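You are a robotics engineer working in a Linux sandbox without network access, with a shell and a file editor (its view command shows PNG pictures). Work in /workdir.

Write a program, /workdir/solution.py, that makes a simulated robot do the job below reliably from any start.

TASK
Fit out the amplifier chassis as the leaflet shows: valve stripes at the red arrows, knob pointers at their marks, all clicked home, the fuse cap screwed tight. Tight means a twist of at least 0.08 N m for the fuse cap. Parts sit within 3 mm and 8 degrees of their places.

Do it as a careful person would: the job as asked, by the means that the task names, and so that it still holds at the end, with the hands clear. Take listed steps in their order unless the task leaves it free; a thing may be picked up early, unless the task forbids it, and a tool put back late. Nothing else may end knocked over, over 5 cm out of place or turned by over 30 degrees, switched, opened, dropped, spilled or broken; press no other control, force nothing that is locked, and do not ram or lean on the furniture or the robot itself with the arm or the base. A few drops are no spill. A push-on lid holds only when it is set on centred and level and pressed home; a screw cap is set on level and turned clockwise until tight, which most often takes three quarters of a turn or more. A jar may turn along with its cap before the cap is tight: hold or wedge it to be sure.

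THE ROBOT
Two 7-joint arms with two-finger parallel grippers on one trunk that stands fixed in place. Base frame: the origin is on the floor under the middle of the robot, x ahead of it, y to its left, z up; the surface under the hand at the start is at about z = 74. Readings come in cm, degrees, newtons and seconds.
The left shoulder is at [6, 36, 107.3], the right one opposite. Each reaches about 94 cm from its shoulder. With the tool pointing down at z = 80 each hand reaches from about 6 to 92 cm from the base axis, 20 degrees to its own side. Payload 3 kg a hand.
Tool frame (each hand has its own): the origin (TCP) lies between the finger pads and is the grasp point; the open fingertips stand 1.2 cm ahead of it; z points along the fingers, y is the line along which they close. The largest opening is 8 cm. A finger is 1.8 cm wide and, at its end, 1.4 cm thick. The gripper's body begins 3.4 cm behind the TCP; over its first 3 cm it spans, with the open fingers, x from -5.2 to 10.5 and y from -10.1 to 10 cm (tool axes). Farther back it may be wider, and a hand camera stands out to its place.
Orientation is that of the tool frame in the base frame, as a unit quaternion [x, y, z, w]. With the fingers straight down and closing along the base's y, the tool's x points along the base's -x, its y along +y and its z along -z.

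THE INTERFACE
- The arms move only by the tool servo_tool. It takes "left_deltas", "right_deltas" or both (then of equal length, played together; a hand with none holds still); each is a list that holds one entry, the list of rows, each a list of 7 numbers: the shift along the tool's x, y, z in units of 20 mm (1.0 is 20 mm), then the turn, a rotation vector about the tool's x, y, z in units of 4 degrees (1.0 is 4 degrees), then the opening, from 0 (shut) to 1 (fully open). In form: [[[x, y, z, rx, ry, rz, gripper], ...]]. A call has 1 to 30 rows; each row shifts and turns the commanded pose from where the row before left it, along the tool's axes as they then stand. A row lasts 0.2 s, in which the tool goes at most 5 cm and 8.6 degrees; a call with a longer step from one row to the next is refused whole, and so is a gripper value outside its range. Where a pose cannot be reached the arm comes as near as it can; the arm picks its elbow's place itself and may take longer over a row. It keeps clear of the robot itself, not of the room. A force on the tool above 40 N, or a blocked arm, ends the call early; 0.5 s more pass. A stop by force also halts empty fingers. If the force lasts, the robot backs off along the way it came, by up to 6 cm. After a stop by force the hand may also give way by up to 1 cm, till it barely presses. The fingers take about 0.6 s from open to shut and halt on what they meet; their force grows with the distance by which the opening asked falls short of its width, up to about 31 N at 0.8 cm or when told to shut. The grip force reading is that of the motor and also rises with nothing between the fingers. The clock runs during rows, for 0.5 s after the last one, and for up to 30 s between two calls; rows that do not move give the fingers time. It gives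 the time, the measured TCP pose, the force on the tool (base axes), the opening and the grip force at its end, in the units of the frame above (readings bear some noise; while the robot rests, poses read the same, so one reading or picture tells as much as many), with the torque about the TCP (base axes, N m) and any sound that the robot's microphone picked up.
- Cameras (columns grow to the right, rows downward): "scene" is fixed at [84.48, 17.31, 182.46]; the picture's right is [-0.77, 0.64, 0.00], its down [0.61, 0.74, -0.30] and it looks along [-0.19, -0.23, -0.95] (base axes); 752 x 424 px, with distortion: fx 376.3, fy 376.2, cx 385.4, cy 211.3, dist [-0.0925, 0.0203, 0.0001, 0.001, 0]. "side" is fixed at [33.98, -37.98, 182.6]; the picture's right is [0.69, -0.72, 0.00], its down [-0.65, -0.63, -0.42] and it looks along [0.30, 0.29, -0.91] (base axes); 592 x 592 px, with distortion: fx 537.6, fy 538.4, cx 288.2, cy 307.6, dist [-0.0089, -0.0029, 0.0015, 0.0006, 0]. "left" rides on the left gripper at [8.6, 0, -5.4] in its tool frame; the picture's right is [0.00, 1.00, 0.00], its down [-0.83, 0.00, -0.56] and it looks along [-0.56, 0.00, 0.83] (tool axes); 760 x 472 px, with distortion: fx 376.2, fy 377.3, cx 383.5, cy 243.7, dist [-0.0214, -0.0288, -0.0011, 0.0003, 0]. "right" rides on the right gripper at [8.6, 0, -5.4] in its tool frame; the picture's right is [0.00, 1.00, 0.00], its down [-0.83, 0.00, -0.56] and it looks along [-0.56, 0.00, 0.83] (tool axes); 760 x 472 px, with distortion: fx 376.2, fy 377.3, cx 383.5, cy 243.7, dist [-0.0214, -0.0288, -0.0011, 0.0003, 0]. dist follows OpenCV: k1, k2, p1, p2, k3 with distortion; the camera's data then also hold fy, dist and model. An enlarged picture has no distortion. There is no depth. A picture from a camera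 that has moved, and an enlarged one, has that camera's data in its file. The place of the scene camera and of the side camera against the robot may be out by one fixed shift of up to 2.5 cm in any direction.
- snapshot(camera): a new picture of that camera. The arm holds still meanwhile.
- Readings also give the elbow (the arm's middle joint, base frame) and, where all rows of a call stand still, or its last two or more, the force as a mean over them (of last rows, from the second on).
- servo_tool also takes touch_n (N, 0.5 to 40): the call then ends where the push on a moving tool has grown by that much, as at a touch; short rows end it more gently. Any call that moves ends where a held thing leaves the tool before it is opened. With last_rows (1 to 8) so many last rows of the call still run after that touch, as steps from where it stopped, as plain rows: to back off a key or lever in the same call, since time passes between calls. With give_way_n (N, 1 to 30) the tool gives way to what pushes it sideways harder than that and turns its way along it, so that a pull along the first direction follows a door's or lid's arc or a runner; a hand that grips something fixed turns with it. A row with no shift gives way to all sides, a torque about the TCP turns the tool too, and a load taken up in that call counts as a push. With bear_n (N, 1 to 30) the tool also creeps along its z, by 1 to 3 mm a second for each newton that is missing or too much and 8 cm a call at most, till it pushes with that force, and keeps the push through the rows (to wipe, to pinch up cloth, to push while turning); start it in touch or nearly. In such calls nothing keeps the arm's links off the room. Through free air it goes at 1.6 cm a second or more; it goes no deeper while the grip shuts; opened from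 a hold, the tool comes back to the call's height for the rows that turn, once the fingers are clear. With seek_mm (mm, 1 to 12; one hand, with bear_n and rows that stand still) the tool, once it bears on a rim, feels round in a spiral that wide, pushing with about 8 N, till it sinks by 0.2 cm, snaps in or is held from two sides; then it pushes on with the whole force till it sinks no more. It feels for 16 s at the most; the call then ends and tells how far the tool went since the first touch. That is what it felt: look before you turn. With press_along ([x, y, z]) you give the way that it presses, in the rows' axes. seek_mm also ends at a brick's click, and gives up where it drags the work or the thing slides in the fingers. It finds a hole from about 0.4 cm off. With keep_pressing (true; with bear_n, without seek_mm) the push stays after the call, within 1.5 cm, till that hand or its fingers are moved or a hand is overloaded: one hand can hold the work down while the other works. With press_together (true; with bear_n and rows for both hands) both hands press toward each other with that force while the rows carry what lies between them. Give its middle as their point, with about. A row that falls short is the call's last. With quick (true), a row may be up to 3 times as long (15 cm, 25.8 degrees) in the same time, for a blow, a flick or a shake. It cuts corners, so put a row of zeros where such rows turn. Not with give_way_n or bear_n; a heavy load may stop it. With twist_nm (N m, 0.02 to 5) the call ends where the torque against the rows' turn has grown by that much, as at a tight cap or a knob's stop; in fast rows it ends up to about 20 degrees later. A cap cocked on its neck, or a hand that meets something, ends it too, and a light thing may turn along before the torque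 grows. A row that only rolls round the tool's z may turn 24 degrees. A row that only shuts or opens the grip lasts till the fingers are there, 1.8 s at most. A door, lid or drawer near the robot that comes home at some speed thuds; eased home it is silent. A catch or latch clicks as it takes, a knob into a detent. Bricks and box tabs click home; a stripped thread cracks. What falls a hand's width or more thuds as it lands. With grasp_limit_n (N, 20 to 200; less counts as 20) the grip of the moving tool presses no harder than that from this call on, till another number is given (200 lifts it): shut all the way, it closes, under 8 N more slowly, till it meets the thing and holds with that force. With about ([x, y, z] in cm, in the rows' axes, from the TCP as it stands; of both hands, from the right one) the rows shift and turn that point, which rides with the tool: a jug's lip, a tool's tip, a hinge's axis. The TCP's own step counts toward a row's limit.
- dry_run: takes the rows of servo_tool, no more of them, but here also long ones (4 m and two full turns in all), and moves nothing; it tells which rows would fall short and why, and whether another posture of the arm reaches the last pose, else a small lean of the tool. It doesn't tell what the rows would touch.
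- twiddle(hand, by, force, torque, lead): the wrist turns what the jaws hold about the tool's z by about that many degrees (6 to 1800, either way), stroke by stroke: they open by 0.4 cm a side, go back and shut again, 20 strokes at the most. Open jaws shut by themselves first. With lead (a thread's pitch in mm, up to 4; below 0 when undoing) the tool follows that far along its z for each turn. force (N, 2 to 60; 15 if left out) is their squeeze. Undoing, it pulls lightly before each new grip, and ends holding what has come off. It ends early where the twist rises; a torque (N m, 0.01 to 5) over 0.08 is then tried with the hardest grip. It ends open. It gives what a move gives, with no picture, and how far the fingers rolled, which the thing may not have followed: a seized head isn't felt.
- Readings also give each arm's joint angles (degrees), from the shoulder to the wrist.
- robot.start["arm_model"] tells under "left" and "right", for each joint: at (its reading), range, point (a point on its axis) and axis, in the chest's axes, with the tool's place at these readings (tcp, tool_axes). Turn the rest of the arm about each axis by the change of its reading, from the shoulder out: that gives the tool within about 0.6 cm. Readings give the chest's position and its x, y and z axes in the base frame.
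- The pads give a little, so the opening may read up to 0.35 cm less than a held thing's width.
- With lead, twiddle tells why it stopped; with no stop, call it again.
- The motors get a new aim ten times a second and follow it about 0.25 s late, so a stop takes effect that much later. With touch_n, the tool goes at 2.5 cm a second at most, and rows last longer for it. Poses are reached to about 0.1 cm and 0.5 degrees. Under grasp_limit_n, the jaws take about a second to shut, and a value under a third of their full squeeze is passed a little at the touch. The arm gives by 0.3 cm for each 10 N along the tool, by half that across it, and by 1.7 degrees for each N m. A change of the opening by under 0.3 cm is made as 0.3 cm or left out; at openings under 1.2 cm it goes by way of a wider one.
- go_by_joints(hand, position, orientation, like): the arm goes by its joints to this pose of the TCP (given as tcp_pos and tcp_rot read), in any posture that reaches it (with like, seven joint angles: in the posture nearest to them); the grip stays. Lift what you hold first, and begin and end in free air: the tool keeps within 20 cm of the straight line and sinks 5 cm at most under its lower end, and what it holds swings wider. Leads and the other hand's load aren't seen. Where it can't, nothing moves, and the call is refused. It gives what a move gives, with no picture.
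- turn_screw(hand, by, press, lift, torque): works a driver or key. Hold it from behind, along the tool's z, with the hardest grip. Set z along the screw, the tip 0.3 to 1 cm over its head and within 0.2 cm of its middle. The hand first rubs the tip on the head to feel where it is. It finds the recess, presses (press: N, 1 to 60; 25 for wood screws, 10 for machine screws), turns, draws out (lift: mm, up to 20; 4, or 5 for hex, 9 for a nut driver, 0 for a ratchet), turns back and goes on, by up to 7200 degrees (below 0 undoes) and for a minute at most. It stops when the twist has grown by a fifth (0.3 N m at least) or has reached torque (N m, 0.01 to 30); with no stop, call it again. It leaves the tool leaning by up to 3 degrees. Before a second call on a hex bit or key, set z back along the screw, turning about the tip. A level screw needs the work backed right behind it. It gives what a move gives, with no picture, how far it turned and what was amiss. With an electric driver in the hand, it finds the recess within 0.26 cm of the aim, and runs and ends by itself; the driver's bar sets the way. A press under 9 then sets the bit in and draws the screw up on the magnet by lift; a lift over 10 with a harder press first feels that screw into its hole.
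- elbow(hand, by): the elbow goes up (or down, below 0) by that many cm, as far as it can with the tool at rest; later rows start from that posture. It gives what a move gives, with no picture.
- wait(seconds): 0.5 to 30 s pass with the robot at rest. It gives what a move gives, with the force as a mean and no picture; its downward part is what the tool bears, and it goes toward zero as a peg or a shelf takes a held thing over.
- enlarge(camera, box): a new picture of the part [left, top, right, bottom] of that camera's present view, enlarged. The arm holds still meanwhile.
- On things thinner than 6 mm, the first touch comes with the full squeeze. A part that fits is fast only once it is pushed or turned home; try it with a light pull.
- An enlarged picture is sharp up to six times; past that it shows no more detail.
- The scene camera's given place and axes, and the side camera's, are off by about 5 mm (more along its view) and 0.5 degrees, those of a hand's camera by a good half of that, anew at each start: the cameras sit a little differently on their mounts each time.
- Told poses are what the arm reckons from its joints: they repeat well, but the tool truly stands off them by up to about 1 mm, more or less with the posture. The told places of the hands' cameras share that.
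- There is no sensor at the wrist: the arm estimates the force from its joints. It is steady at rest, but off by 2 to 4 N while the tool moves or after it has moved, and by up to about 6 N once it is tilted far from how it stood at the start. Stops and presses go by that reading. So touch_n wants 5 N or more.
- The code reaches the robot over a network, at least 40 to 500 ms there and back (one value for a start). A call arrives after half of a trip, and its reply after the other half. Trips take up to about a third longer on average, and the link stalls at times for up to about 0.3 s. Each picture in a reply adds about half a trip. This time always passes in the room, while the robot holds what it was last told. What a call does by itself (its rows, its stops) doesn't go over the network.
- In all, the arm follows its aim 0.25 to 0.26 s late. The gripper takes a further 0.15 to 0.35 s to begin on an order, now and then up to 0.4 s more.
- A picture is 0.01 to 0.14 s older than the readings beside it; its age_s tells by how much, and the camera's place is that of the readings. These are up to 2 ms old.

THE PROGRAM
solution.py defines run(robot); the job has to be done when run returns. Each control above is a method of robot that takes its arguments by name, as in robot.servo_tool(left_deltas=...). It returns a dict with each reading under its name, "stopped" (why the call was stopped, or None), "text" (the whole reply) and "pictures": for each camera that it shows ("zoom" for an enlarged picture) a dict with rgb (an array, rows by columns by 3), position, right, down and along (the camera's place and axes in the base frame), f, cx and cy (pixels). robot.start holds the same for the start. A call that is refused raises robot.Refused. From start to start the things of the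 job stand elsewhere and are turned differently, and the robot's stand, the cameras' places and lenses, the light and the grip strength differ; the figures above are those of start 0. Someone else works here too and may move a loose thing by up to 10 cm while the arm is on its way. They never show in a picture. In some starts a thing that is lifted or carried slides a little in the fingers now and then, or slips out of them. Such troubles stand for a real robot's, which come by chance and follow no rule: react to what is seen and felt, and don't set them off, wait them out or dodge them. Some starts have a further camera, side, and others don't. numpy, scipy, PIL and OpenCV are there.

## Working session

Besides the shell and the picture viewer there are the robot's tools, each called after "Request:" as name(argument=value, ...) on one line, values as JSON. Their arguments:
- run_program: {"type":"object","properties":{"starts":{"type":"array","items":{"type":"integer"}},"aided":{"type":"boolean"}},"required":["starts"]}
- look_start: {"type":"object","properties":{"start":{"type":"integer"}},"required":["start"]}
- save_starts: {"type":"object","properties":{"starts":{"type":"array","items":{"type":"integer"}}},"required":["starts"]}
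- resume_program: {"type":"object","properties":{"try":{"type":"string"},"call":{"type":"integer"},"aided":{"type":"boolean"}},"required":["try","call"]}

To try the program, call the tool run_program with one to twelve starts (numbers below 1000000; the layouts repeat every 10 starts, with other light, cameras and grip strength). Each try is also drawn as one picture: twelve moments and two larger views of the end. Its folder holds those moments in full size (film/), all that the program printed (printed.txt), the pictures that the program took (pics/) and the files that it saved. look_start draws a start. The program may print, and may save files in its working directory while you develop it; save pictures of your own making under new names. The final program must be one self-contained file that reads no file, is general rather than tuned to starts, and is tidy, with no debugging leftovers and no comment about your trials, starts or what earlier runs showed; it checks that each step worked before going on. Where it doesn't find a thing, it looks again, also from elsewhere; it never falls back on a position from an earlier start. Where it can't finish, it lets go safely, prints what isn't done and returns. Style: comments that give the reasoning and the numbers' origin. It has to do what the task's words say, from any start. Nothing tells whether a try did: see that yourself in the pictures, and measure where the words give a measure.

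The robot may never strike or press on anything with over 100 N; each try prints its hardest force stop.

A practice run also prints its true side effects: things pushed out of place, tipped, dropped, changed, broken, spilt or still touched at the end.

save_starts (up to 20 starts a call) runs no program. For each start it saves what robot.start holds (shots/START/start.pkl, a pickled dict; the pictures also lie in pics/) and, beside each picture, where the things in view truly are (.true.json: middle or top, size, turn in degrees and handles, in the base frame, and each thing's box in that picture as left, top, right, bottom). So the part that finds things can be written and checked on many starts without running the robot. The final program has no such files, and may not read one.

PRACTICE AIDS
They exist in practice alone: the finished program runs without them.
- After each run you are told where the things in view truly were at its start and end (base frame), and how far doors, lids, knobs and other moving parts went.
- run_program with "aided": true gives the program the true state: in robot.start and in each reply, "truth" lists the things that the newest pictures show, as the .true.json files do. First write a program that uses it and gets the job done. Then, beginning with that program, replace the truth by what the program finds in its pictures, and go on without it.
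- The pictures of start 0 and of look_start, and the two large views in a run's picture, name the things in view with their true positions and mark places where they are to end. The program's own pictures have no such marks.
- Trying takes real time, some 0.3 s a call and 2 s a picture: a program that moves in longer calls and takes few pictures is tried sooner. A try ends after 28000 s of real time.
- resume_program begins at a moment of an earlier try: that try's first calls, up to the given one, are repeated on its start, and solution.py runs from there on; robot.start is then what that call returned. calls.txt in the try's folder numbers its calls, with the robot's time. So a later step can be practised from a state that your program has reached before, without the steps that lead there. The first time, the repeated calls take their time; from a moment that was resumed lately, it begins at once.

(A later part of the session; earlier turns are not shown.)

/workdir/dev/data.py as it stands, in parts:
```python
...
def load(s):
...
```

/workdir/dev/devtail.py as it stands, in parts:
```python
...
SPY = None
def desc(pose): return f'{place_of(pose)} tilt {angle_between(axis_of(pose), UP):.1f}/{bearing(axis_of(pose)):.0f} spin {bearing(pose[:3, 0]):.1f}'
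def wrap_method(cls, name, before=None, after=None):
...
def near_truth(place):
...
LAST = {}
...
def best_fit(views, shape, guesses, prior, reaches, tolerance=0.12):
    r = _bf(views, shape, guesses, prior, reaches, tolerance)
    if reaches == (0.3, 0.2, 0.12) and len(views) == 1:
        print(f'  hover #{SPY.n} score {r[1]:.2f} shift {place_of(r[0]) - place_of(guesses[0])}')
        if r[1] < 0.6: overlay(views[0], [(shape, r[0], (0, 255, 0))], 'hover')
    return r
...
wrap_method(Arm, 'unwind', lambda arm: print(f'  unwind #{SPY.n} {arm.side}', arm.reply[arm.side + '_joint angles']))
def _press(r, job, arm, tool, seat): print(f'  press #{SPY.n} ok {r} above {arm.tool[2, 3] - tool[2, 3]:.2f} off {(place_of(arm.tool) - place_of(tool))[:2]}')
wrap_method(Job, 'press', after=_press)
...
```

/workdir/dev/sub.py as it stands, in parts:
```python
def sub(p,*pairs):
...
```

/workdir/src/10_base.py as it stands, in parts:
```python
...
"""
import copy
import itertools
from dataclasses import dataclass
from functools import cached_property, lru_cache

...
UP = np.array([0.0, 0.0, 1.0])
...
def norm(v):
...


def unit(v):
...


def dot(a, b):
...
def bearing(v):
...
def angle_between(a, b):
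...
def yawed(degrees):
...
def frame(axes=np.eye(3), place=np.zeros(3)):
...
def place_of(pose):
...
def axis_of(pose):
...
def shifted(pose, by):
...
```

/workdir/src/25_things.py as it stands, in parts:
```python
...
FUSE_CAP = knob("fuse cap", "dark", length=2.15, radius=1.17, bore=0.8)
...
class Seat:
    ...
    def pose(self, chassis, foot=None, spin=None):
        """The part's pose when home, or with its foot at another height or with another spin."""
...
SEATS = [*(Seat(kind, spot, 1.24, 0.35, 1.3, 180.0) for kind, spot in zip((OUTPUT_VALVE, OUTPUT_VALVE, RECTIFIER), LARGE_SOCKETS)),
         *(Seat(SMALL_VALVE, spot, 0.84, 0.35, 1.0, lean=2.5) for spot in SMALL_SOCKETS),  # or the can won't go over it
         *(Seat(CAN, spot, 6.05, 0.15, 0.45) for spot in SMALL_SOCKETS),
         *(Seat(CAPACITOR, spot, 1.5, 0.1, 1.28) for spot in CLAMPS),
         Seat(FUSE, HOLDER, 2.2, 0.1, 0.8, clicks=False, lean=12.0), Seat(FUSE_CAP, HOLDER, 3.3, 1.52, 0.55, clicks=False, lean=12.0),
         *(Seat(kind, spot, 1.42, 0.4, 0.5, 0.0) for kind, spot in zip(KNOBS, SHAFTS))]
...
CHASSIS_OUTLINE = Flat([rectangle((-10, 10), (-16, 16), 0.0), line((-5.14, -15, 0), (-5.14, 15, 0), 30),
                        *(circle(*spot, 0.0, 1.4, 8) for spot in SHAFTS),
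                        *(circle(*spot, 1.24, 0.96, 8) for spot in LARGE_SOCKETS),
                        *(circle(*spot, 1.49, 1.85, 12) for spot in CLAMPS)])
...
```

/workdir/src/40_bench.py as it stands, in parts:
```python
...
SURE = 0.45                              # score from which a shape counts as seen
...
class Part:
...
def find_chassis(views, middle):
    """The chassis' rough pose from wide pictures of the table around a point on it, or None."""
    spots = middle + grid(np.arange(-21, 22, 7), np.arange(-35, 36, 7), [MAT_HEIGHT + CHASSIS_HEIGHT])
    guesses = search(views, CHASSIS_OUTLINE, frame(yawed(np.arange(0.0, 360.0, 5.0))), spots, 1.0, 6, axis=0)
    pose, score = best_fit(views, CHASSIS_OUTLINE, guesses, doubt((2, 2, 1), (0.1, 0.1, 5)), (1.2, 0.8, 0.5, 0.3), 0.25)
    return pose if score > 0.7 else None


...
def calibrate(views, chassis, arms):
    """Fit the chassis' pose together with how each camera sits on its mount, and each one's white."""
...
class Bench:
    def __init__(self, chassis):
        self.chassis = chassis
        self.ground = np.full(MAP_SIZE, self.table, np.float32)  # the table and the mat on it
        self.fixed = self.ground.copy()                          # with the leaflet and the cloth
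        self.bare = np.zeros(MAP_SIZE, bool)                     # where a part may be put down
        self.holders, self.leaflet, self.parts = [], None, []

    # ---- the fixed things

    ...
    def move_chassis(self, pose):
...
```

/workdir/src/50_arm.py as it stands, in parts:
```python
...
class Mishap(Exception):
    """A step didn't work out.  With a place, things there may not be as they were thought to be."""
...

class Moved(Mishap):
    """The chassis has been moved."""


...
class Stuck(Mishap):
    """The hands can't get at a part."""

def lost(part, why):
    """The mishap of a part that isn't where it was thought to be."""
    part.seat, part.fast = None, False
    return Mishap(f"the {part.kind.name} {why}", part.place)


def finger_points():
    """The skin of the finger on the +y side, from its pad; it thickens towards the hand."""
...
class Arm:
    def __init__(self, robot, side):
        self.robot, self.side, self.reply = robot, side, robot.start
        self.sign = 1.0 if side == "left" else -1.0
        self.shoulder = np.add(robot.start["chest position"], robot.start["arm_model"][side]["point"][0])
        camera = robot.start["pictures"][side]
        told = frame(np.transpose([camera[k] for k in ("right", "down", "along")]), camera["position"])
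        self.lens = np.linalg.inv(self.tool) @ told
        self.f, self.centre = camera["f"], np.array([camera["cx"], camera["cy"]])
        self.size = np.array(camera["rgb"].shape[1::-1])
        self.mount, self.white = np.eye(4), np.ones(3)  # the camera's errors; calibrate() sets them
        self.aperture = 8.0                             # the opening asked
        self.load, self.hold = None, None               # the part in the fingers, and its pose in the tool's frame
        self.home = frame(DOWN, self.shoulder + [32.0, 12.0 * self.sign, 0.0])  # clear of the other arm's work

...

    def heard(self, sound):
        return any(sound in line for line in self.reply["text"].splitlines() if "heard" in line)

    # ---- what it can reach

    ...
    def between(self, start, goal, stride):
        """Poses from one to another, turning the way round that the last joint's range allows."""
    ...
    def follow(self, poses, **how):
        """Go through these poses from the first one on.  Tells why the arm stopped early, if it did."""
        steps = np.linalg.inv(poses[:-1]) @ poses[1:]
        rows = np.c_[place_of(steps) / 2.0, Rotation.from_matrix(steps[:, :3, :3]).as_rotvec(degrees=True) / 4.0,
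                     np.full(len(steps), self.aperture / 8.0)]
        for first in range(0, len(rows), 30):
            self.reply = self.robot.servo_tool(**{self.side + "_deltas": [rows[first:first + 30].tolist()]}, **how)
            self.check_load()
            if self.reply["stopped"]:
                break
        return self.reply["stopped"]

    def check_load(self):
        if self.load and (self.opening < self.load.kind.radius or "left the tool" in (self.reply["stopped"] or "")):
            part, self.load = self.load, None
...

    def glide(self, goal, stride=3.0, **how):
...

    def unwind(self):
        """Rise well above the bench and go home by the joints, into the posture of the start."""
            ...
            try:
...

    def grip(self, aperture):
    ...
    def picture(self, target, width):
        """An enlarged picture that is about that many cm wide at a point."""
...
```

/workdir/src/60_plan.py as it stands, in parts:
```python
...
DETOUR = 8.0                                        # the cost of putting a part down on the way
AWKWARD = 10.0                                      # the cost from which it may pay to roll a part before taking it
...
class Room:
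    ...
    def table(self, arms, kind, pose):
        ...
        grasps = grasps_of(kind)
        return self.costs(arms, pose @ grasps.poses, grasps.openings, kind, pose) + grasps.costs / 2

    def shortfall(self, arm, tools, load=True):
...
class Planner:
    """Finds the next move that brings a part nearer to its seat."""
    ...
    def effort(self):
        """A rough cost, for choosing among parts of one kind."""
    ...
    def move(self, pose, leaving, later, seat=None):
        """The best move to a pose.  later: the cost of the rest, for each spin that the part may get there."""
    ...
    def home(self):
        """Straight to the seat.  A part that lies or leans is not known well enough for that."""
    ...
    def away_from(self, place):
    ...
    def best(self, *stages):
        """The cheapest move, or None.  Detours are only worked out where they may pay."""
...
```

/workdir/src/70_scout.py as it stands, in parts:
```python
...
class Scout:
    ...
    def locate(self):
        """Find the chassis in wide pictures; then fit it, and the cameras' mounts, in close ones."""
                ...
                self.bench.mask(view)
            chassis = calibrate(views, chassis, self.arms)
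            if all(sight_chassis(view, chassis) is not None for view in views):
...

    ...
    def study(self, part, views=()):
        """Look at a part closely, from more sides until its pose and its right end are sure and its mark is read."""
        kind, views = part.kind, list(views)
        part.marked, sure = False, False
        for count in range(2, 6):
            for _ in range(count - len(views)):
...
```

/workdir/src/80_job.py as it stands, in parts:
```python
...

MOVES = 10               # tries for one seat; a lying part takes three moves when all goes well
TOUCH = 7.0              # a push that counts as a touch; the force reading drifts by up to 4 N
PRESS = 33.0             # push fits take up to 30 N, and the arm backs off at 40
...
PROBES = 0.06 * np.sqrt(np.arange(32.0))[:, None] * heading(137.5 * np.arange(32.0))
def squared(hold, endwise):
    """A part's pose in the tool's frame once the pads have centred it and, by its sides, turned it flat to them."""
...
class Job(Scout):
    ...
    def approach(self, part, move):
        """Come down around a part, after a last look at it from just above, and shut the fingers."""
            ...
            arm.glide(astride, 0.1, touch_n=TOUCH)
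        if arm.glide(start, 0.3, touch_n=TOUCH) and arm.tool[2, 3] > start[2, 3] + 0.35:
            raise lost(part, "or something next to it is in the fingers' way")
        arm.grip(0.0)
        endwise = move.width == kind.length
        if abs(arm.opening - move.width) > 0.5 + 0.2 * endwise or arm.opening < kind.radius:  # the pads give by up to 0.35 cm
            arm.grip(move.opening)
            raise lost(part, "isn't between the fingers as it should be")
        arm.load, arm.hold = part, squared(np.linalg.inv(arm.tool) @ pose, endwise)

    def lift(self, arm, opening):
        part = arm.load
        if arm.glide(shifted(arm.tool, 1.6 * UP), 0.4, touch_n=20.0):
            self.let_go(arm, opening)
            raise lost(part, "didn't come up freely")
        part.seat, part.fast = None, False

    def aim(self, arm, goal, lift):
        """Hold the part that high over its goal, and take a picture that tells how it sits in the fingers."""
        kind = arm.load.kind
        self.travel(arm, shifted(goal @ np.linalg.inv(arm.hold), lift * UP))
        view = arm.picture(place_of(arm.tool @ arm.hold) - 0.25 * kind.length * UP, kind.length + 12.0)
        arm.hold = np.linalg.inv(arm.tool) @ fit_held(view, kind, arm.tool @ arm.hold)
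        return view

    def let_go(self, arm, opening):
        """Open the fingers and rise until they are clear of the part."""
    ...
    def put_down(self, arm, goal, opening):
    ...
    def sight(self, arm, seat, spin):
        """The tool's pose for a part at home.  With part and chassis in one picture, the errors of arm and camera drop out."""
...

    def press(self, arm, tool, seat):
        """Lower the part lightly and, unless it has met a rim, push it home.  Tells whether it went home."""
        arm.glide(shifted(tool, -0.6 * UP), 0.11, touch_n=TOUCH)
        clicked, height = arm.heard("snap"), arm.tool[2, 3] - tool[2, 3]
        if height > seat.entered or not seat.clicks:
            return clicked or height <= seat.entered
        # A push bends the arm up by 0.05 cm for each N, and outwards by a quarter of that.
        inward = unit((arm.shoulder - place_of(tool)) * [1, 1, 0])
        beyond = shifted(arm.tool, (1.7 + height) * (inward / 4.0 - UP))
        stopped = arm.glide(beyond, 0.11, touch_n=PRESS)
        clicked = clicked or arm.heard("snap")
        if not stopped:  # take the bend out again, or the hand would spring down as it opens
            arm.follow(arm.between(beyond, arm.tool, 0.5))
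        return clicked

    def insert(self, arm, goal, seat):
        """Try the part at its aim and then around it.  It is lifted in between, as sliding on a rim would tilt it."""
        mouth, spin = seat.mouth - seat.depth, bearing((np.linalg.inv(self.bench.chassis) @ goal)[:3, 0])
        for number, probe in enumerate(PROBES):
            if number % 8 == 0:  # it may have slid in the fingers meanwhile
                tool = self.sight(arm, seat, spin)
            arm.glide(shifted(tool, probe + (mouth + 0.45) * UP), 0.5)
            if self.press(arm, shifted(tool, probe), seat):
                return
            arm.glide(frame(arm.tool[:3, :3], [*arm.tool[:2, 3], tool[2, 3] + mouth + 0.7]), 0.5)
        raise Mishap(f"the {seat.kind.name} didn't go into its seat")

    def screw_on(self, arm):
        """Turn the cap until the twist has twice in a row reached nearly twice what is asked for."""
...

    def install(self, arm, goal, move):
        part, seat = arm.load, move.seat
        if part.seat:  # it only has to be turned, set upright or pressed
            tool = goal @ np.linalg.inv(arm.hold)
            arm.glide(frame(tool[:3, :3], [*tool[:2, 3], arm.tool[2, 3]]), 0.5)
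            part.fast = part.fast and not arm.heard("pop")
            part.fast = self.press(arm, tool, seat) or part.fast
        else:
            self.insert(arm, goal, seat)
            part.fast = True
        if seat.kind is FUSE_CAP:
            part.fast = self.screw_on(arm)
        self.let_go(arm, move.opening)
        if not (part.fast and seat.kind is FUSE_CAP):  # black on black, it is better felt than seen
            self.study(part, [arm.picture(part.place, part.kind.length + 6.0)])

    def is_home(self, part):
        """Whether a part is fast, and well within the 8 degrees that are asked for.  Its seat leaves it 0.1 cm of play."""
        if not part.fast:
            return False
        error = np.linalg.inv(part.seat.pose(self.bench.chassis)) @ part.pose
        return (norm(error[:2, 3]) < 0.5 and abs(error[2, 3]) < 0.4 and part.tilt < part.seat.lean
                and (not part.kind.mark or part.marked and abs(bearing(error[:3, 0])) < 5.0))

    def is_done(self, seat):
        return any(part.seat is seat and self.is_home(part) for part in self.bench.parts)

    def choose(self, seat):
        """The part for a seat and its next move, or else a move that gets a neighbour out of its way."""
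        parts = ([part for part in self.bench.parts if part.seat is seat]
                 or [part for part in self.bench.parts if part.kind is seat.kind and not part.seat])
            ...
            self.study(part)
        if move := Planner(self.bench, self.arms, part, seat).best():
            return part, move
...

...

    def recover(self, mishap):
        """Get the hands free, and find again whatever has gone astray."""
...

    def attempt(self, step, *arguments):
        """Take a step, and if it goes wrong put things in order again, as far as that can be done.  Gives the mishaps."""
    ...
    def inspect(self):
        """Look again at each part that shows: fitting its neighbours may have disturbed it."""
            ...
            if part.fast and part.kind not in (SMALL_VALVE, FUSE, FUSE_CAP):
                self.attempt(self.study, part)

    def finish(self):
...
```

```bash
cd /workdir && python3 - <<'E'
exec(open('dev/sub.py').read())
sub('src/10_base.py',('import itertools\n','import itertools\nimport re\n'))
sub('src/50_arm.py',
('''    def heard(self, sound):
        return any(sound in line for line in self.reply["text"].splitlines() if "heard" in line)

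''',''),
('''            self.check_load()
            if self.reply["stopped"]:''','''            self.listen()
            self.check_load()
            if self.reply["stopped"]:'''),
('''    def check_load(self):''','''    def listen(self):
        """A part snaps as it goes home, and pops if it comes loose again."""
        sounds = re.findall("snap|pop", " ".join(re.findall("heard.*", self.reply["text"])))
        if sounds and self.touched:
            self.touched.fast = sounds[-1] == "snap"

    def check_load(self):'''),
('''        self.home = frame(''','''        self.touched = None                             # the same, but until the fingers are clear of it
        self.home = frame('''),
('''    def unwind(self):''','''    def push(self, goal, force):
        """Go on in short rows until the push has grown by that much.

        If it never does, the arm may be left bent like a spring; that is taken out again.
        """
        if not self.glide(goal, 0.11, touch_n=force):
            self.follow(self.between(goal, self.tool, 0.5))

    def unwind(self):'''))
sub('src/40_bench.py',
('''        self.holders, self.leaflet, self.parts = [], None, []
''','''        self.holders, self.leaflet, self.parts = [], None, []
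        self.failures = []                                       # poses of the tool at which a grasp went wrong
'''))
sub('src/60_plan.py',
('''        return self.costs(arms, pose @ grasps.poses, grasps.openings, kind, pose) + grasps.costs / 2
''','''        tools = pose @ grasps.poses
        costs = self.costs(arms, tools, grasps.openings, kind, pose) + grasps.costs / 2
        for failure in self.bench.failures:  # what went wrong once is likely to do so again
            unlike = norm(place_of(tools) - place_of(failure)) + angle_between(axis_of(tools), axis_of(failure)) / 10.0
            costs += DETOUR * np.exp(-unlike ** 2) * dot(tools[..., :3, 1], failure[:3, 1]) ** 8
        return costs
'''))
sub('src/70_scout.py',
('''        part.marked, sure = False, False
''','''        part.marked, sure = part.marked and part.fast, False  # a part that is fast keeps its spin, even if its mark is hidden
'''))
between('src/80_job.py','        if arm.glide(start, 0.3, touch_n=TOUCH) and','    def aim(','''        arm.glide(start, 0.3, touch_n=TOUCH)
        endwise, short = move.width == kind.length, arm.tool[2, 3] - start[2, 3]
        if short > 0.5:  # a finger that lands on the part itself is stopped higher up than that
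            raise self.failed(arm, part, start, "or something next to it is in the fingers' way")
        arm.grip(0.0)
        if abs(arm.opening - move.width) > 0.5 + 0.2 * endwise or arm.opening < kind.radius:  # the pads give by up to 0.35 cm
            arm.grip(move.opening)
            raise self.failed(arm, part, start, "isn't between the fingers as it should be")
        arm.load, arm.touched, arm.hold = part, part, squared(np.linalg.inv(arm.tool) @ pose, endwise)

    def failed(self, arm, part, tool, why):
        self.bench.failures.append(tool)
        return lost(part, why)

    def lift(self, arm, opening):
        part, tool = arm.load, arm.tool
        self.bench.failures.append(tool)  # unless it comes up
        if arm.glide(shifted(tool, 1.6 * UP), 0.4, touch_n=20.0):
            self.let_go(arm, opening)
            raise lost(part, "didn't come up freely")
        self.bench.failures.pop()
        part.seat, part.fast = None, False

''')
E
sed -n 22,75p src/80_job.py
```

```text
    # ---- taking and leaving

    def approach(self, part, move):
        """Come down around a part, after a last look at it from just above, and shut the fingers."""
        arm, kind = move.arm, part.kind
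        rise = kind.hull(part.pose)[:, 2].max() + 1.5 - carry(move.start, fingers(move.opening))[:, 2].min()
        hover = shifted(move.start, max(rise, 3.5) * UP - move.roll)
        arm.aperture = move.opening
        self.travel(arm, hover)
        view = arm.picture(part.place, kind.length + 6.0)
        self.bench.mask(view, part)
        pose, score = best_fit([view], kind.shape, part.pose[None], doubt((0.15, 0.15, 0.03), 0.5), (0.3, 0.2, 0.12))
        if score < SURE or norm(place_of(pose) - part.place) > 0.25:
            pose = part.pose
            self.study(part)
            if norm(place_of(pose) - part.place) > 0.2 or angle_between(axis_of(pose), axis_of(part.pose)) > 5.0:
                raise Mishap(f"the {kind.name} has moved")
            self.travel(arm, hover)
        pose = shifted(pose, move.roll)
        start = shifted(move.start, place_of(pose) - place_of(move.pose))
        arm.glide(shifted(start, 3.0 * UP - move.roll))
        if move.roll.any():
            astride = shifted(start, ASTRIDE * kind.radius * UP)
            arm.glide(shifted(astride, -move.roll), 0.3, touch_n=TOUCH)
            arm.glide(astride, 0.1, touch_n=TOUCH)
        arm.glide(start, 0.3, touch_n=TOUCH)
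        endwise, short = move.width == kind.length, arm.tool[2, 3] - start[2, 3]
        if short > 0.5:  # a finger that lands on the part itself is stopped higher up than that
            raise self.failed(arm, part, start, "or something next to it is in the fingers' way")
        arm.grip(0.0)
        if abs(arm.opening - move.width) > 0.5 + 0.2 * endwise or arm.opening < kind.radius:  # the pads give by up to 0.35 cm
            arm.grip(move.opening)
            raise self.failed(arm, part, start, "isn't between the fingers as it should be")
        arm.load, arm.touched, arm.hold = part, part, squared(np.linalg.inv(arm.tool) @ pose, endwise)

    def failed(self, arm, part, tool, why):
        self.bench.failures.append(tool)
        return lost(part, why)

    def lift(self, arm, opening):
        part, tool = arm.load, arm.tool
        self.bench.failures.append(tool)  # unless it comes up
        if arm.glide(shifted(tool, 1.6 * UP), 0.4, touch_n=20.0):
            self.let_go(arm, opening)
            raise lost(part, "didn't come up freely")
        self.bench.failures.pop()
        part.seat, part.fast = None, False

    def aim(self, arm, goal, lift):
        """Hold the part that high over its goal, and take a picture that tells how it sits in the fingers."""
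        kind = arm.load.kind
        self.travel(arm, shifted(goal @ np.linalg.inv(arm.hold), lift * UP))
        view = arm.picture(place_of(arm.tool @ arm.hold) - 0.25 * kind.length * UP, kind.length + 12.0)
```

```bash
cd /workdir && for r in 10 12 16 17 18; do grep -E "^===|touch_n': (33|7).0|press #" runs/021_start$r/printed.txt | awk '/^===/{k=$3" "$4} /touch_n.: 7/{l=$0} /touch_n.: 33/{f=$0} /press #/{split(l,a,"F=\\["); split(a[2],b,"]"); split(b[1],c,", "); split(f,d,"F=\\["); split(d[2],e,"]"); split(e[1],g,", "); printf "%s light %s%s%s firm %s%s%s ok %s above %s\n", k, c[3], (l~/stopped/?"T":""), (l~/snap/?"S":""), g[3], (f~/stopped/?"T":""), (f~/snap/?"S":""), $4, $6; f=""}'; done | sort | awk '{k=$1" "$2; if(k!=p){printf "\n%s: ",k; p=k}; $1="";$2=""; gsub(/ light |firm |ok |above /,""); printf "[%s] ",$0}'
```

```text
blue knob: [ -0.8T 26.7S True -0.03] [ 0.2T False 0.57] [ 0.2T False 0.95] [ 0.6T False 0.96] [ 0.7T 26.4S True -0.05] [ 1.1T 29.0S True -0.03] [ 1.5T 28.6S True -0.00] [ 1.8T False 1.08] [ 2.3T False 1.03] [ 2.6T 25.5S True -0.39] 
filter capacitor: [ -0.7T 28.0S True 0.02] [ -0.9T 27.5S True 0.01] [ -0.9T 28.8S True -0.01] [ -1.8T 24.0S True -0.02] [ -3.6T 21.7S True -0.06] [ 0.1T 25.1S True 0.04] [ 0.3T 27.3 False -0.06] [ 0.4T 32.0S True -0.02] [ 0.7T 23.8S True -0.02] [ 1.0T 27.8S True 0.04] [ 2.0T 28.7S True -0.01] 
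fuse #438: [ -0.5T True 0.45] 
fuse #526: [ 1.6T True 0.44] 
fuse #534: [ -0.5T True -0.02] 
fuse #632: [ 1.8T True -0.03] 
fuse #657: [ 0.7T True 0.44] 
fuse cap: [ -0.3T True 0.48] [ 0.2T True 0.27] [ 0.3T True 0.28] [ 0.7T True 0.32] [ 1.0T True 0.31] 
green knob: [ -0.1T False 0.88] [ -2.1T False 0.84] [ 0.4T 23.3S True 0.22] [ 1.5T False 0.94] [ 2.2T 25.6S True -0.32] [ 2.2T 26.2S True -0.09] [ 2.4T 33.1S True -0.03] [ 2.5T 28.4S True 0.02] 
output valve: [ -1.6T 21.9S True -0.05] [ -1.6T 22.0S True -0.01] [ 0.4T 22.1S True -0.02] [ 0.7T 25.0S True -0.00] [ 1.0T 24.4S True -0.06] [ 1.3T 21.8S True -0.03] [ 1.3T 24.9S True -0.01] [ 1.4T 23.3S True -0.10] [ 1.8T 21.0S True -0.05] [ 1.8T 24.0S True -0.04] [ 1.8T 24.1S True 0.01] 
rectifier valve: [ -0.3T 20.1S True -0.02] [ -0.3T 20.8S True -0.02] [ 0.1T 21.4S True 0.01] [ 0.5T 21.0S True -0.02] [ 0.7T 21.0S True -0.00] 
red knob: [ -0.5T 25.8S True 0.00] [ 0.2T 24.3S True -0.23] [ 1.1T False 0.94] [ 1.6T 26.4S True -0.02] [ 1.8T 31.4S True -0.06] [ 1.9T 25.8S True -0.11] 
screening can: [ -0.2T False 0.78] [ -0.5T 25.8S True -0.05] [ -1.0T 27.3S True -0.07] [ -1.1T False 0.79] [ -1.2T False 0.82] [ -1.4T 23.8S True -0.06] [ -2.0T 28.9 False -0.07] [ 0.0T 19.4S True -0.21] [ 0.4T False 0.81] [ 0.5T False 0.83] [ 0.6T 19.8S True -0.54] [ 0.6T 30.7S True -0.04] [ 0.8T False 0.83] [ 1.1T 25.4 False -0.09] [ 1.1T 27.6S True -0.08] [ 1.3T 25.9 False -0.10] [ 1.4T 25.8 False -0.12] [ 1.5T False 0.84] [ 1.7T 27.1S True -0.08] [ 1.9T 26.2S True -0.06] [ 1.9T 27.4S True -0.08] [ 1.9TS 26.0 True -0.10] [ 10.4 25.8S True -0.63] [ 10.4 27.1S True -0.67] [ 12.7 39.7S True -0.05] [ 13.1 37.0S True -0.06] [ 2.2TS 25.8 True -0.05] [ 3.1T 27.4S True -0.10] [ 4.1T 5.2TS True -0.14] [ 8.6 22.9S True -0.65] [ 9.8 36.0S True -0.15] 
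small valve: [ -0.2T 24.1S True -0.12] [ -0.7T 25.7S True -0.08] [ 0.2T 21.3S True -0.10] [ 1.5T 26.7S True -0.13] [ 1.6T 26.3S True -0.07] [ 1.6T 31.3S True 0.03] [ 2.0T 26.2S True -0.14] [ 2.3T 28.9S True -0.00] [ 2.3T 28.9S True -0.08] [ 2.5T 24.2S True -0.08] [ 2.5T 27.6S True -0.03] [ 2.6T 28.4S True -0.13] [ 3.9T 27.4S True -0.09] [ 3.9T 27.6S True -0.10] [ 4.0T 28.9S True -0.06] 
white knob: [ -0.1T False 1.08] [ -0.4T False 1.01] [ -1.0T 29.8S True -0.20] [ -1.9T 26.2S True -0.16] [ 0.2T False 1.09] [ 0.3T False 1.01] [ 0.7T 26.8S True -0.12] [ 2.1T 29.2S True -0.03] [ 2.8T 30.9S True -0.02] 
yellow knob: [ -1.0T 26.9S True -0.08] [ -1.3T 25.7S True -0.06] [ 1.1T 30.1S True -0.10] [ 1.3T 23.3S True -0.30] [ 1.9T 27.3S True 0.01] 
```

```bash
cd /workdir && python3 - <<'E'
exec(open('dev/sub.py').read())
sub('src/50_arm.py',
('''        self.touched = None                             # the same, but until the fingers are clear of it
''','''        self.touched = None                             # the part that it took last
'''))
between('src/80_job.py','        arm.glide(start, 0.3, touch_n=TOUCH)\n        endwise','    def aim(','''        arm.glide(start, 0.3, touch_n=TOUCH)
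        if arm.tool[2, 3] > start[2, 3] + 0.5:  # a finger that lands on the part itself stops higher up than that
            raise lost(part, "or something next to it is in the fingers' way")
        arm.grip(0.0)
        endwise = move.width == kind.length
        if abs(arm.opening - move.width) > 0.5 + 0.2 * endwise or arm.opening < kind.radius:  # the pads give by up to 0.35 cm
            arm.grip(move.opening)
            raise lost(part, "isn't between the fingers as it should be")
        arm.load, arm.touched, arm.hold = part, part, squared(np.linalg.inv(arm.tool) @ pose, endwise)

    def lift(self, arm, opening):
        part = arm.load
        if arm.glide(shifted(arm.tool, 1.6 * UP), 0.4, touch_n=20.0):
            self.let_go(arm, opening)
            raise lost(part, "didn't come up freely")
        part.seat, part.fast = None, False

''')
between('src/80_job.py','    def press(','    def screw_on(','''    def press(self, arm, tool, seat):
        """Lower the part lightly and, unless it has met a rim, push it home."""
        arm.push(shifted(tool, -0.6 * UP), TOUCH)
        height = arm.tool[2, 3] - tool[2, 3]
        if not seat.clicks:
            arm.load.fast = height <= seat.entered
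        elif height <= seat.entered:
            # A push bends the arm up by 0.05 cm for each N, and outwards by a quarter of that.
            inward = unit((arm.shoulder - place_of(tool)) * [1, 1, 0])
            arm.push(shifted(arm.tool, (1.7 + height) * (inward / 4.0 - UP)), PRESS)

    def insert(self, arm, goal, seat):
        """Try the part at its aim and then around it.  It is lifted in between, as sliding on a rim would tilt it."""
        mouth, spin = seat.mouth - seat.depth, bearing((np.linalg.inv(self.bench.chassis) @ goal)[:3, 0])
        for number, probe in enumerate(PROBES):
            if number % 8 == 0:  # it may have slid in the fingers meanwhile
                tool = self.sight(arm, seat, spin)
            arm.glide(shifted(tool, probe + (mouth + 0.45) * UP), 0.5)
            self.press(arm, shifted(tool, probe), seat)
            if arm.load.fast:
                return
            arm.glide(frame(arm.tool[:3, :3], [*arm.tool[:2, 3], tool[2, 3] + mouth + 0.7]), 0.5)
        raise Mishap(f"the {seat.kind.name} didn't go into its seat")

''')
between('src/80_job.py','    def install(','    def is_home(','''    def install(self, arm, goal, move):
        part, seat = arm.load, move.seat
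        if part.seat:  # it may only have to be turned, set upright or pressed
            tool = goal @ np.linalg.inv(arm.hold)
            arm.glide(frame(tool[:3, :3], [*tool[:2, 3], arm.tool[2, 3]]), 0.5)
            self.press(arm, tool, seat)
            if not part.fast:
                self.lift(arm, move.opening)
        if not part.fast:
            self.insert(arm, goal, seat)
        if seat.kind is FUSE_CAP:
            part.fast = self.screw_on(arm)
        self.let_go(arm, move.opening)
        if not (part.fast and seat.kind is FUSE_CAP):  # black on black, it is better felt than seen
            self.verify(part, seat, [arm.picture(part.place, part.kind.length + 6.0)])

    def verify(self, part, seat, views=()):
        """Look at a part that has been fitted.  Rework is a risk, so a fault has to show twice.

        In between the chassis is sighted anew: a part that clings to an opening finger drags it along.
        """
        placing, fast = np.linalg.inv(self.bench.chassis) @ part.pose, part.fast
        with contextlib.suppress(Mishap):
            self.study(part, views)
        if not self.is_home(part):
            part.pose, part.seat, part.fast = self.bench.chassis @ placing, seat, fast
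            self.track()
            self.study(part)

''')
between('src/80_job.py','        if move := Planner(self.bench, self.arms, part, seat).best():','    def recover(','''        planner = Planner(self.bench, self.arms, part, seat)
        move, eased = planner.best(), {}
        for other in self.bench.parts if move is None or planner.effort() > AWKWARD else ():
            if other is not part and not other.seat and (gap := norm(other.place - part.place)) < 15.0:
                eased[other] = min(Planner(self.bench, self.arms, part, seat, other).effort(), 99.0) + 0.1 * gap
        for other in sorted(eased, key=eased.get):
            if move is None or eased[other] + DETOUR < planner.effort():
                self.study(other)
                if away := Planner(self.bench, self.arms, other, next(s for s in SEATS if s.kind is other.kind)).away_from(part.place):
                    return other, away
        if move is None:
            raise Stuck(f"the {part.kind.name} can't be taken")
        return part, move

    def advance(self, seat):
        """Make one move that brings a part nearer to this seat."""
        part, move = self.choose(seat)
        goal = move.end @ np.linalg.inv(move.start) @ move.pose
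        self.bench.failures.append(move.start)  # it counts as one until the part has been taken
        self.approach(part, move)
        if not (move.seat and part.seat is move.seat):
            self.lift(move.arm, move.opening)
        self.bench.failures.pop()
        if move.seat:
            self.install(move.arm, goal, move)
        else:
            self.put_down(move.arm, goal, move.opening)

''')
sub('src/80_job.py',
('''                self.attempt(self.study, part)
''','''                self.attempt(self.verify, part, part.seat)
'''),
('MOVES = 10  ','MOVES = 15  '))
sub('src/10_base.py',('import copy\n','import contextlib\nimport copy\n'))
E
grep -n "sight_chassis\|find_chassis\|locate" src/*.py dev/devtail.py
```

```text
src/40_bench.py:132:def find_chassis(views, middle):
src/40_bench.py:140:def sight_chassis(view, chassis):
src/70_scout.py:74:    def locate(self):
src/70_scout.py:78:            chassis = find_chassis(self.look([arm], target, 200.0, 42.0, seen_from(arm, target, azimuth, 25.0)), TABLE)
src/70_scout.py:91:            if all(sight_chassis(view, chassis) is not None for view in views):
src/80_job.py:100:        if (chassis := sight_chassis(view, self.bench.chassis)) is None:
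src/80_job.py:228:            self.locate()
src/80_job.py:275:        job.locate()
dev/devtail.py:56:wrap_method(None, 'sight_chassis', after=_sight)
```

```bash
cd /workdir && python3 - <<'E'
exec(open('dev/sub.py').read())
sub('src/50_arm.py',
('''class Moved(Mishap):''','''class Lost(Mishap):
    """A part isn't where, or as, it was thought to be."""

    def __init__(self, part, why):
        super().__init__(f"the {part.kind.name} {why}", part.place)
        part.seat, part.fast = None, False


class Moved(Mishap):'''),
('''def lost(part, why):
    """The mishap of a part that isn't where it was thought to be."""
    part.seat, part.fast = None, False
    return Mishap(f"the {part.kind.name} {why}", part.place)


''',''))
import glob
for f in glob.glob('src/*.py'):
    s=open(f).read(); open(f,'w').write(s.replace('raise lost(','raise Lost('))
sub('src/80_job.py',('contextlib.suppress(Mishap)','contextlib.suppress(Lost)'),('self.track()','self.locate()'),
('        job.locate()\n','        job.locate(job.arms)\n'))
sub('src/70_scout.py',
('''    def locate(self):
        """Find the chassis in wide pictures; then fit it, and the cameras' mounts, in close ones."""''',
'''    def locate(self, uncalibrated=()):
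        """Find the chassis in a wide picture; then fit it in close ones, and with it the cameras of these arms."""'''),
('calibrate(views, chassis, self.arms)','calibrate(views, chassis, uncalibrated)'))
sub('src/40_bench.py',('    return pose if score > 0.7 else None\n','    return pose if score > SURE + 0.1 else None\n'))
sub('dev/devtail.py',("wrap_method(None, 'sight_chassis', after=_sight)\n","""wrap_method(None, 'sight_chassis', after=_sight)
wrap_method(Scout, 'locate', lambda job, *a: print(f'  locate #{SPY.n} from {desc(job.bench.chassis)}'), lambda r, job, *a: print(f'  located #{SPY.n} {desc(job.bench.chassis)}', near_truth(place_of(job.bench.chassis) + 0.8 * UP)))
"""),
("    if reaches == (0.3, 0.2, 0.12) and len(views) == 1:","    if shape is CHASSIS_OUTLINE: print(f'  outline #{SPY.n} score {r[1]:.2f} {desc(r[0])}')\n    if reaches == (0.3, 0.2, 0.12) and len(views) == 1:"),
("print(f'  press #{SPY.n} ok {r} above","print(f'  press #{SPY.n} ok {arm.load.fast} above"))
E
tail -1 runs/021_start17/calls.txt
python3 - <<'E'
import pickle,glob,numpy as np
A={}
for f in sorted(glob.glob('/workdir/runs/021_start17/k*.pkl')):
    d=pickle.load(open(f,'rb')); A[d['side']]=(d['mount'].tolist(),np.asarray(d['white']).tolist())
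import os; print(os.listdir('/workdir/shots'))
open('/workdir/dev/exp_end.py','w').write(f'''

MOUNTS = {A}
def resumed(robot):
    now = dict(robot.start)
    pics = {{c: robot.snapshot(camera=c)['pictures'][c] for c in ('left', 'right')}}
    robot.start = dict(now, pictures=pics, arm_model={{'left': {{'point': [[6.0, 36.0, 0.0]]}}, 'right': {{'point': [[6.0, -36.0, 0.0]]}}}})
    robot.start['left_joint angles'], robot.start['right_joint angles'] = [7.5, -15.7, 8.7, 139.6, 2.9, 56.0, 14.2], [8.6, 4.8, 5.0, 119.4, -0.5, 55.8, 13.9]
    job = Job(robot)
    for arm in job.arms:
        arm.mount, arm.white = map(np.array, MOUNTS[arm.side])
    return job

def experiment(robot):
    job = resumed(robot)
    true = frame(place=[71.5, -11.0, 79.4])
    job.bench = Bench(true); job.bench.fixed += 2.0
    job.bench.parts = [Part(s.kind, s.pose(true), s, True, True) for s in SEATS]
    LAST['job'] = job
    for off, yaw in (((0.6, 0.2, 0), 1.0), ((5, -6, 0), 10.0)):
        job.bench.move_chassis(frame(yawed(yaw), place_of(true) + off))
        job.locate()
    job.inspect()
''')
E
./build.sh dev/exp_end.py; python3 -c "
import pickle;d=pickle.load(open('/workdir/shots/0/start.pkl','rb'));print(d['arm_model']['left']['point'][0],d['arm_model']['right']['point'][0],d['chest position'])"
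```

```text
714 1903.9 s servo_tool
['3', '8', '5', '17', '9', '2', '11', '13', '6', '14', '19', '7', '0', '10', '18', '15', '12', '16', '4', '1']
2133 solution.py
[6.0, 36.0, 0.0] [6.0, -36.0, 0.0] [0.01, 0.0, 107.33]
```

Request:
resume_program(try="021_start17", call=714, aided=true)

```text
start 17: the program ran to its end; ended at 2169 s after 105 calls; force stops 0; side effects: none; picture: runs/027_start17/film.png
truly, at the start (base frame, cm): amplifier chassis middle [71.5, -11.0, 80.1], turned -90.0 degrees; glass fuse middle [71.0, -50.0, 76.4], turned -90.0 degrees; small valve middle [71.0, 26.0, 78.1], turned -90.0 degrees; screening can middle [81.5, -34.0, 78.0], turned -90.0 degrees; small valve middle [71.0, 19.0, 78.1], turned -90.0 degrees; screening can middle [81.5, -41.0, 78.0], turned -90.0 degrees; small valve middle [71.0, 12.0, 78.1], turned -90.0 degrees; screening can middle [76.0, -35.3, 76.2], turned 30.0 degrees; output valve middle [80.0, 19.0, 79.7], turned -65.0 degrees; output valve middle [80.0, 12.0, 79.7], turned -110.0 degrees; rectifier valve middle [80.0, 26.0, 78.9], turned -55.0 degrees; filter capacitor middle [53.3, -36.5, 76.2], turned -136.0 degrees; filter capacitor middle [69.9, -44.4, 76.6], turned 90.0 degrees; red pointer knob middle [61.6, -43.8, 75.7], turned 175.0 degrees; blue pointer knob middle [59.6, 14.6, 75.7], turned -13.0 degrees; green pointer knob middle [60.0, 28.2, 75.7], turned -174.0 degrees
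truly, at the end (base frame, cm): amplifier chassis middle [71.5, -11.0, 80.1], turned -90.0 degrees; glass fuse middle [63.9, -24.5, 81.0], turned -90.0 degrees; small valve middle [69.7, -4.5, 82.4], turned -140.0 degrees; screening can middle [69.7, -4.5, 82.7], turned 170.0 degrees; small valve middle [69.7, 1.5, 82.5], turned -90.0 degrees; screening can middle [69.7, 1.5, 82.7], turned -179.0 degrees; small valve middle [69.6, -10.5, 82.4], turned -180.0 degrees; screening can middle [69.7, -10.5, 82.7], turned -69.0 degrees; output valve middle [77.1, 1.4, 84.2], turned -90.0 degrees; output valve middle [77.0, -5.0, 84.3], turned -91.0 degrees; rectifier valve middle [77.0, -11.5, 83.5], turned -91.0 degrees; filter capacitor middle [69.6, -16.8, 82.3], turned -63.0 degrees; filter capacitor middle [69.6, -23.4, 82.3], turned -17.0 degrees; red pointer knob middle [64.2, 2.0, 80.6], turned -89.0 degrees; blue pointer knob middle [64.2, -3.3, 80.6], turned -90.0 degrees; green pointer knob middle [64.1, -8.6, 80.6], turned -90.0 degrees
] off seat [ 0.03 -0.05 -0.  ] | truth output valve [77.1, 1.4, 84.2] tilt 0 yaw -90.0
  study #57-61 screening can views 2 score 0.92/0.79 [69.72  1.37 82.86] tilt 0.0/-148 spin -0.0 marked True moved [ 0.05 -0.02 -0.  ] off seat [ 0.05 -0.02 -0.  ] | truth screening can [69.7, 1.5, 82.7] tilt 0 yaw -179.0
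  study #61-65 blue knob views 2 score 0.97/0.65 [64.19 -3.42 80.77] tilt 0.0/-139 spin 0.1 marked True moved [ 0.03 -0.   -0.  ] off seat [ 0.03 -0.   -0.  ] | truth blue pointer knob [64.2, -3.3, 80.6] tilt 0 yaw -90.0
  study #65-69 screening can views 2 score 0.93/0.77 [69.69 -4.63 82.87] tilt 0.0/-159 spin -0.0 marked True moved [ 0.02 -0.02 -0.  ] off seat [ 0.02 -0.02 -0.  ] | truth screening can [69.7, -4.5, 82.7] tilt 0 yaw 170.0
  study #69-73 output valve views 2 score 0.89 [77.07 -5.11 84.47] tilt 0.0/-177 spin 179.3 marked True moved [-0.   -0.01 -0.01] off seat [-0.   -0.01 -0.01] | truth output valve [77.0, -5.0, 84.3] tilt 0 yaw -91.0
  study #73-77 green knob views 2 score 0.96/0.66 [64.16 -8.7  80.78] tilt 0.0/171 spin 0.0 marked True moved [-0.01  0.01 -0.  ] off seat [-0.01  0.01 -0.  ] | truth green pointer knob [64.1, -8.6, 80.6] tilt 0 yaw -90.0
  study #77-81 screening can views 2 score 0.93/0.72 [ 69.72 -10.63  82.88] tilt 0.0/-107 spin -0.0 marked True moved [ 0.05 -0.02 -0.  ] off seat [ 0.05 -0.02 -0.  ] | truth screening can [69.7, -10.5, 82.7] tilt 0 yaw -69.0
  study #81-87 rectifier valve views 3 score 0.67 [ 77.03 -11.62  83.68] tilt 0.0/-179 spin -179.8 marked True moved [-0.04 -0.02 -0.  ] off seat [-0.04 -0.02 -0.  ] | truth rectifier valve [77.0, -11.5, 83.5] tilt 1 yaw -91.0
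  study #87-91 yellow knob views 2 score 0.97/0.65 [ 64.15 -14.01  80.79] tilt 0.0/164 spin -0.3 marked True moved [-0.02  0.01 -0.  ] off seat [-0.02  0.01 -0.  ] 
  study #91-97 filter capacitor views 3 score 0.77/0.59 [ 69.63 -16.91  82.5 ] tilt 0.0/-174 spin -0.0 marked True moved [-0.04 -0.   -0.  ] off seat [-0.04 -0.   -0.  ] | truth filter capacitor [69.6, -16.8, 82.3] tilt 1 yaw -63.0
  study #97-101 white knob views 2 score 0.93/0.65 [ 64.16 -19.32  80.8 ] tilt 0.0/172 spin 0.1 marked True moved [-0.01 -0.01 -0.  ] off seat [-0.01 -0.01 -0.  ] 
  study #101-105 filter capacitor views 2 score 0.80/0.62 [ 69.62 -23.56  82.51] tilt 0.0/154 spin -0.0 marked True moved [-0.05 -0.05 -0.  ] off seat [-0.05 -0.05 -0.  ] | truth filter capacitor [69.6, -23.4, 82.3] tilt 0 yaw -17.0
RESULT ++++++++++++++++++ troubles 0 t=2169 real=151 calls=105
```

```bash
cd /workdir && grep -E "locat|outline|chassis #" runs/027_start17/printed.txt | cut -c1-200; for r in 10 12 16 17 18; do grep -m1 "^found" runs/021_start$r/printed.txt; done
```

```text
  locate #2 from [ 72.1 -10.8  79.4] tilt 0.0/0 spin 1.0
  outline #4 score 0.66 [ 71.75 -11.17  79.25] tilt 0.2/80 spin 0.0
  chassis #23 n 75 (array([-0.01,  0.  , -0.01]), 0.8)
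  chassis #23 n 117 (array([ 0.01, -0.01, -0.01]), 0.87)
  chassis #23 n 117 (array([-0.04,  0.02, -0.01]), 0.85)
  chassis #23 n 110 (array([-0.  ,  0.03, -0.  ]), 0.82)
  chassis #23 n 125 (array([ 0.16, -0.12,  0.01]), 0.79)
  chassis #23 n 135 (array([-0.  , -0.01, -0.01]), 0.87)
  chassis #23 n 111 (array([-0.01, -0.03, -0.  ]), 0.83)
  chassis #23 n 82 (array([0.01, 0.08, 0.01]), 0.81)
  located #23 [ 71.48 -11.11  79.5 ] tilt 0.1/87 spin -0.0 | truth amplifier chassis [71.5, -11.0, 80.1] tilt 0 yaw -90.0
  locate #23 from [ 76.5 -17.   79.4] tilt 0.0/0 spin 10.0
  outline #26 score 0.65 [ 71.74 -11.16  79.31] tilt 0.1/83 spin 0.1
  chassis #49 n 84 (array([ 0.02,  0.03, -0.  ]), 0.82)
  chassis #49 n 118 (array([ 0.02, -0.03, -0.01]), 0.86)
  chassis #49 n 115 (array([-0.02,  0.02, -0.  ]), 0.85)
  chassis #49 n 115 (array([-0.01,  0.01,  0.  ]), 0.81)
  chassis #49 n 129 (array([ 0.01, -0.12, -0.  ]), 0.79)
  chassis #49 n 133 (array([-0.01,  0.01, -0.  ]), 0.86)
  chassis #49 n 110 (array([-0.02, -0.02, -0.01]), 0.85)
  chassis #49 n 82 (array([ 0.05, -0.01, -0.01]), 0.81)
  located #49 [ 71.47 -11.12  79.49] tilt 0.1/88 spin -0.0 | truth amplifier chassis [71.5, -11.0, 80.1] tilt 0 yaw -90.0
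found 18 #83 t=174 real=209 chassis [66.46 -1.02 79.34] tilt 0.0/113 spin -0.0 holders 3
found 18 #83 t=182 real=190 chassis [71.51 -1.04 79.37] tilt 0.1/60 spin -0.0 holders 3
found 18 #84 t=183 real=193 chassis [ 71.5  -11.07  79.32] tilt 0.1/91 spin -0.2 holders 3
found 18 #85 t=183 real=182 chassis [ 71.51 -11.1   79.47] tilt 0.1/117 spin 0.1 holders 3
found 18 #82 t=173 real=183 chassis [71.47 -5.94 79.3 ] tilt 0.1/-106 spin -0.1 holders 3
```

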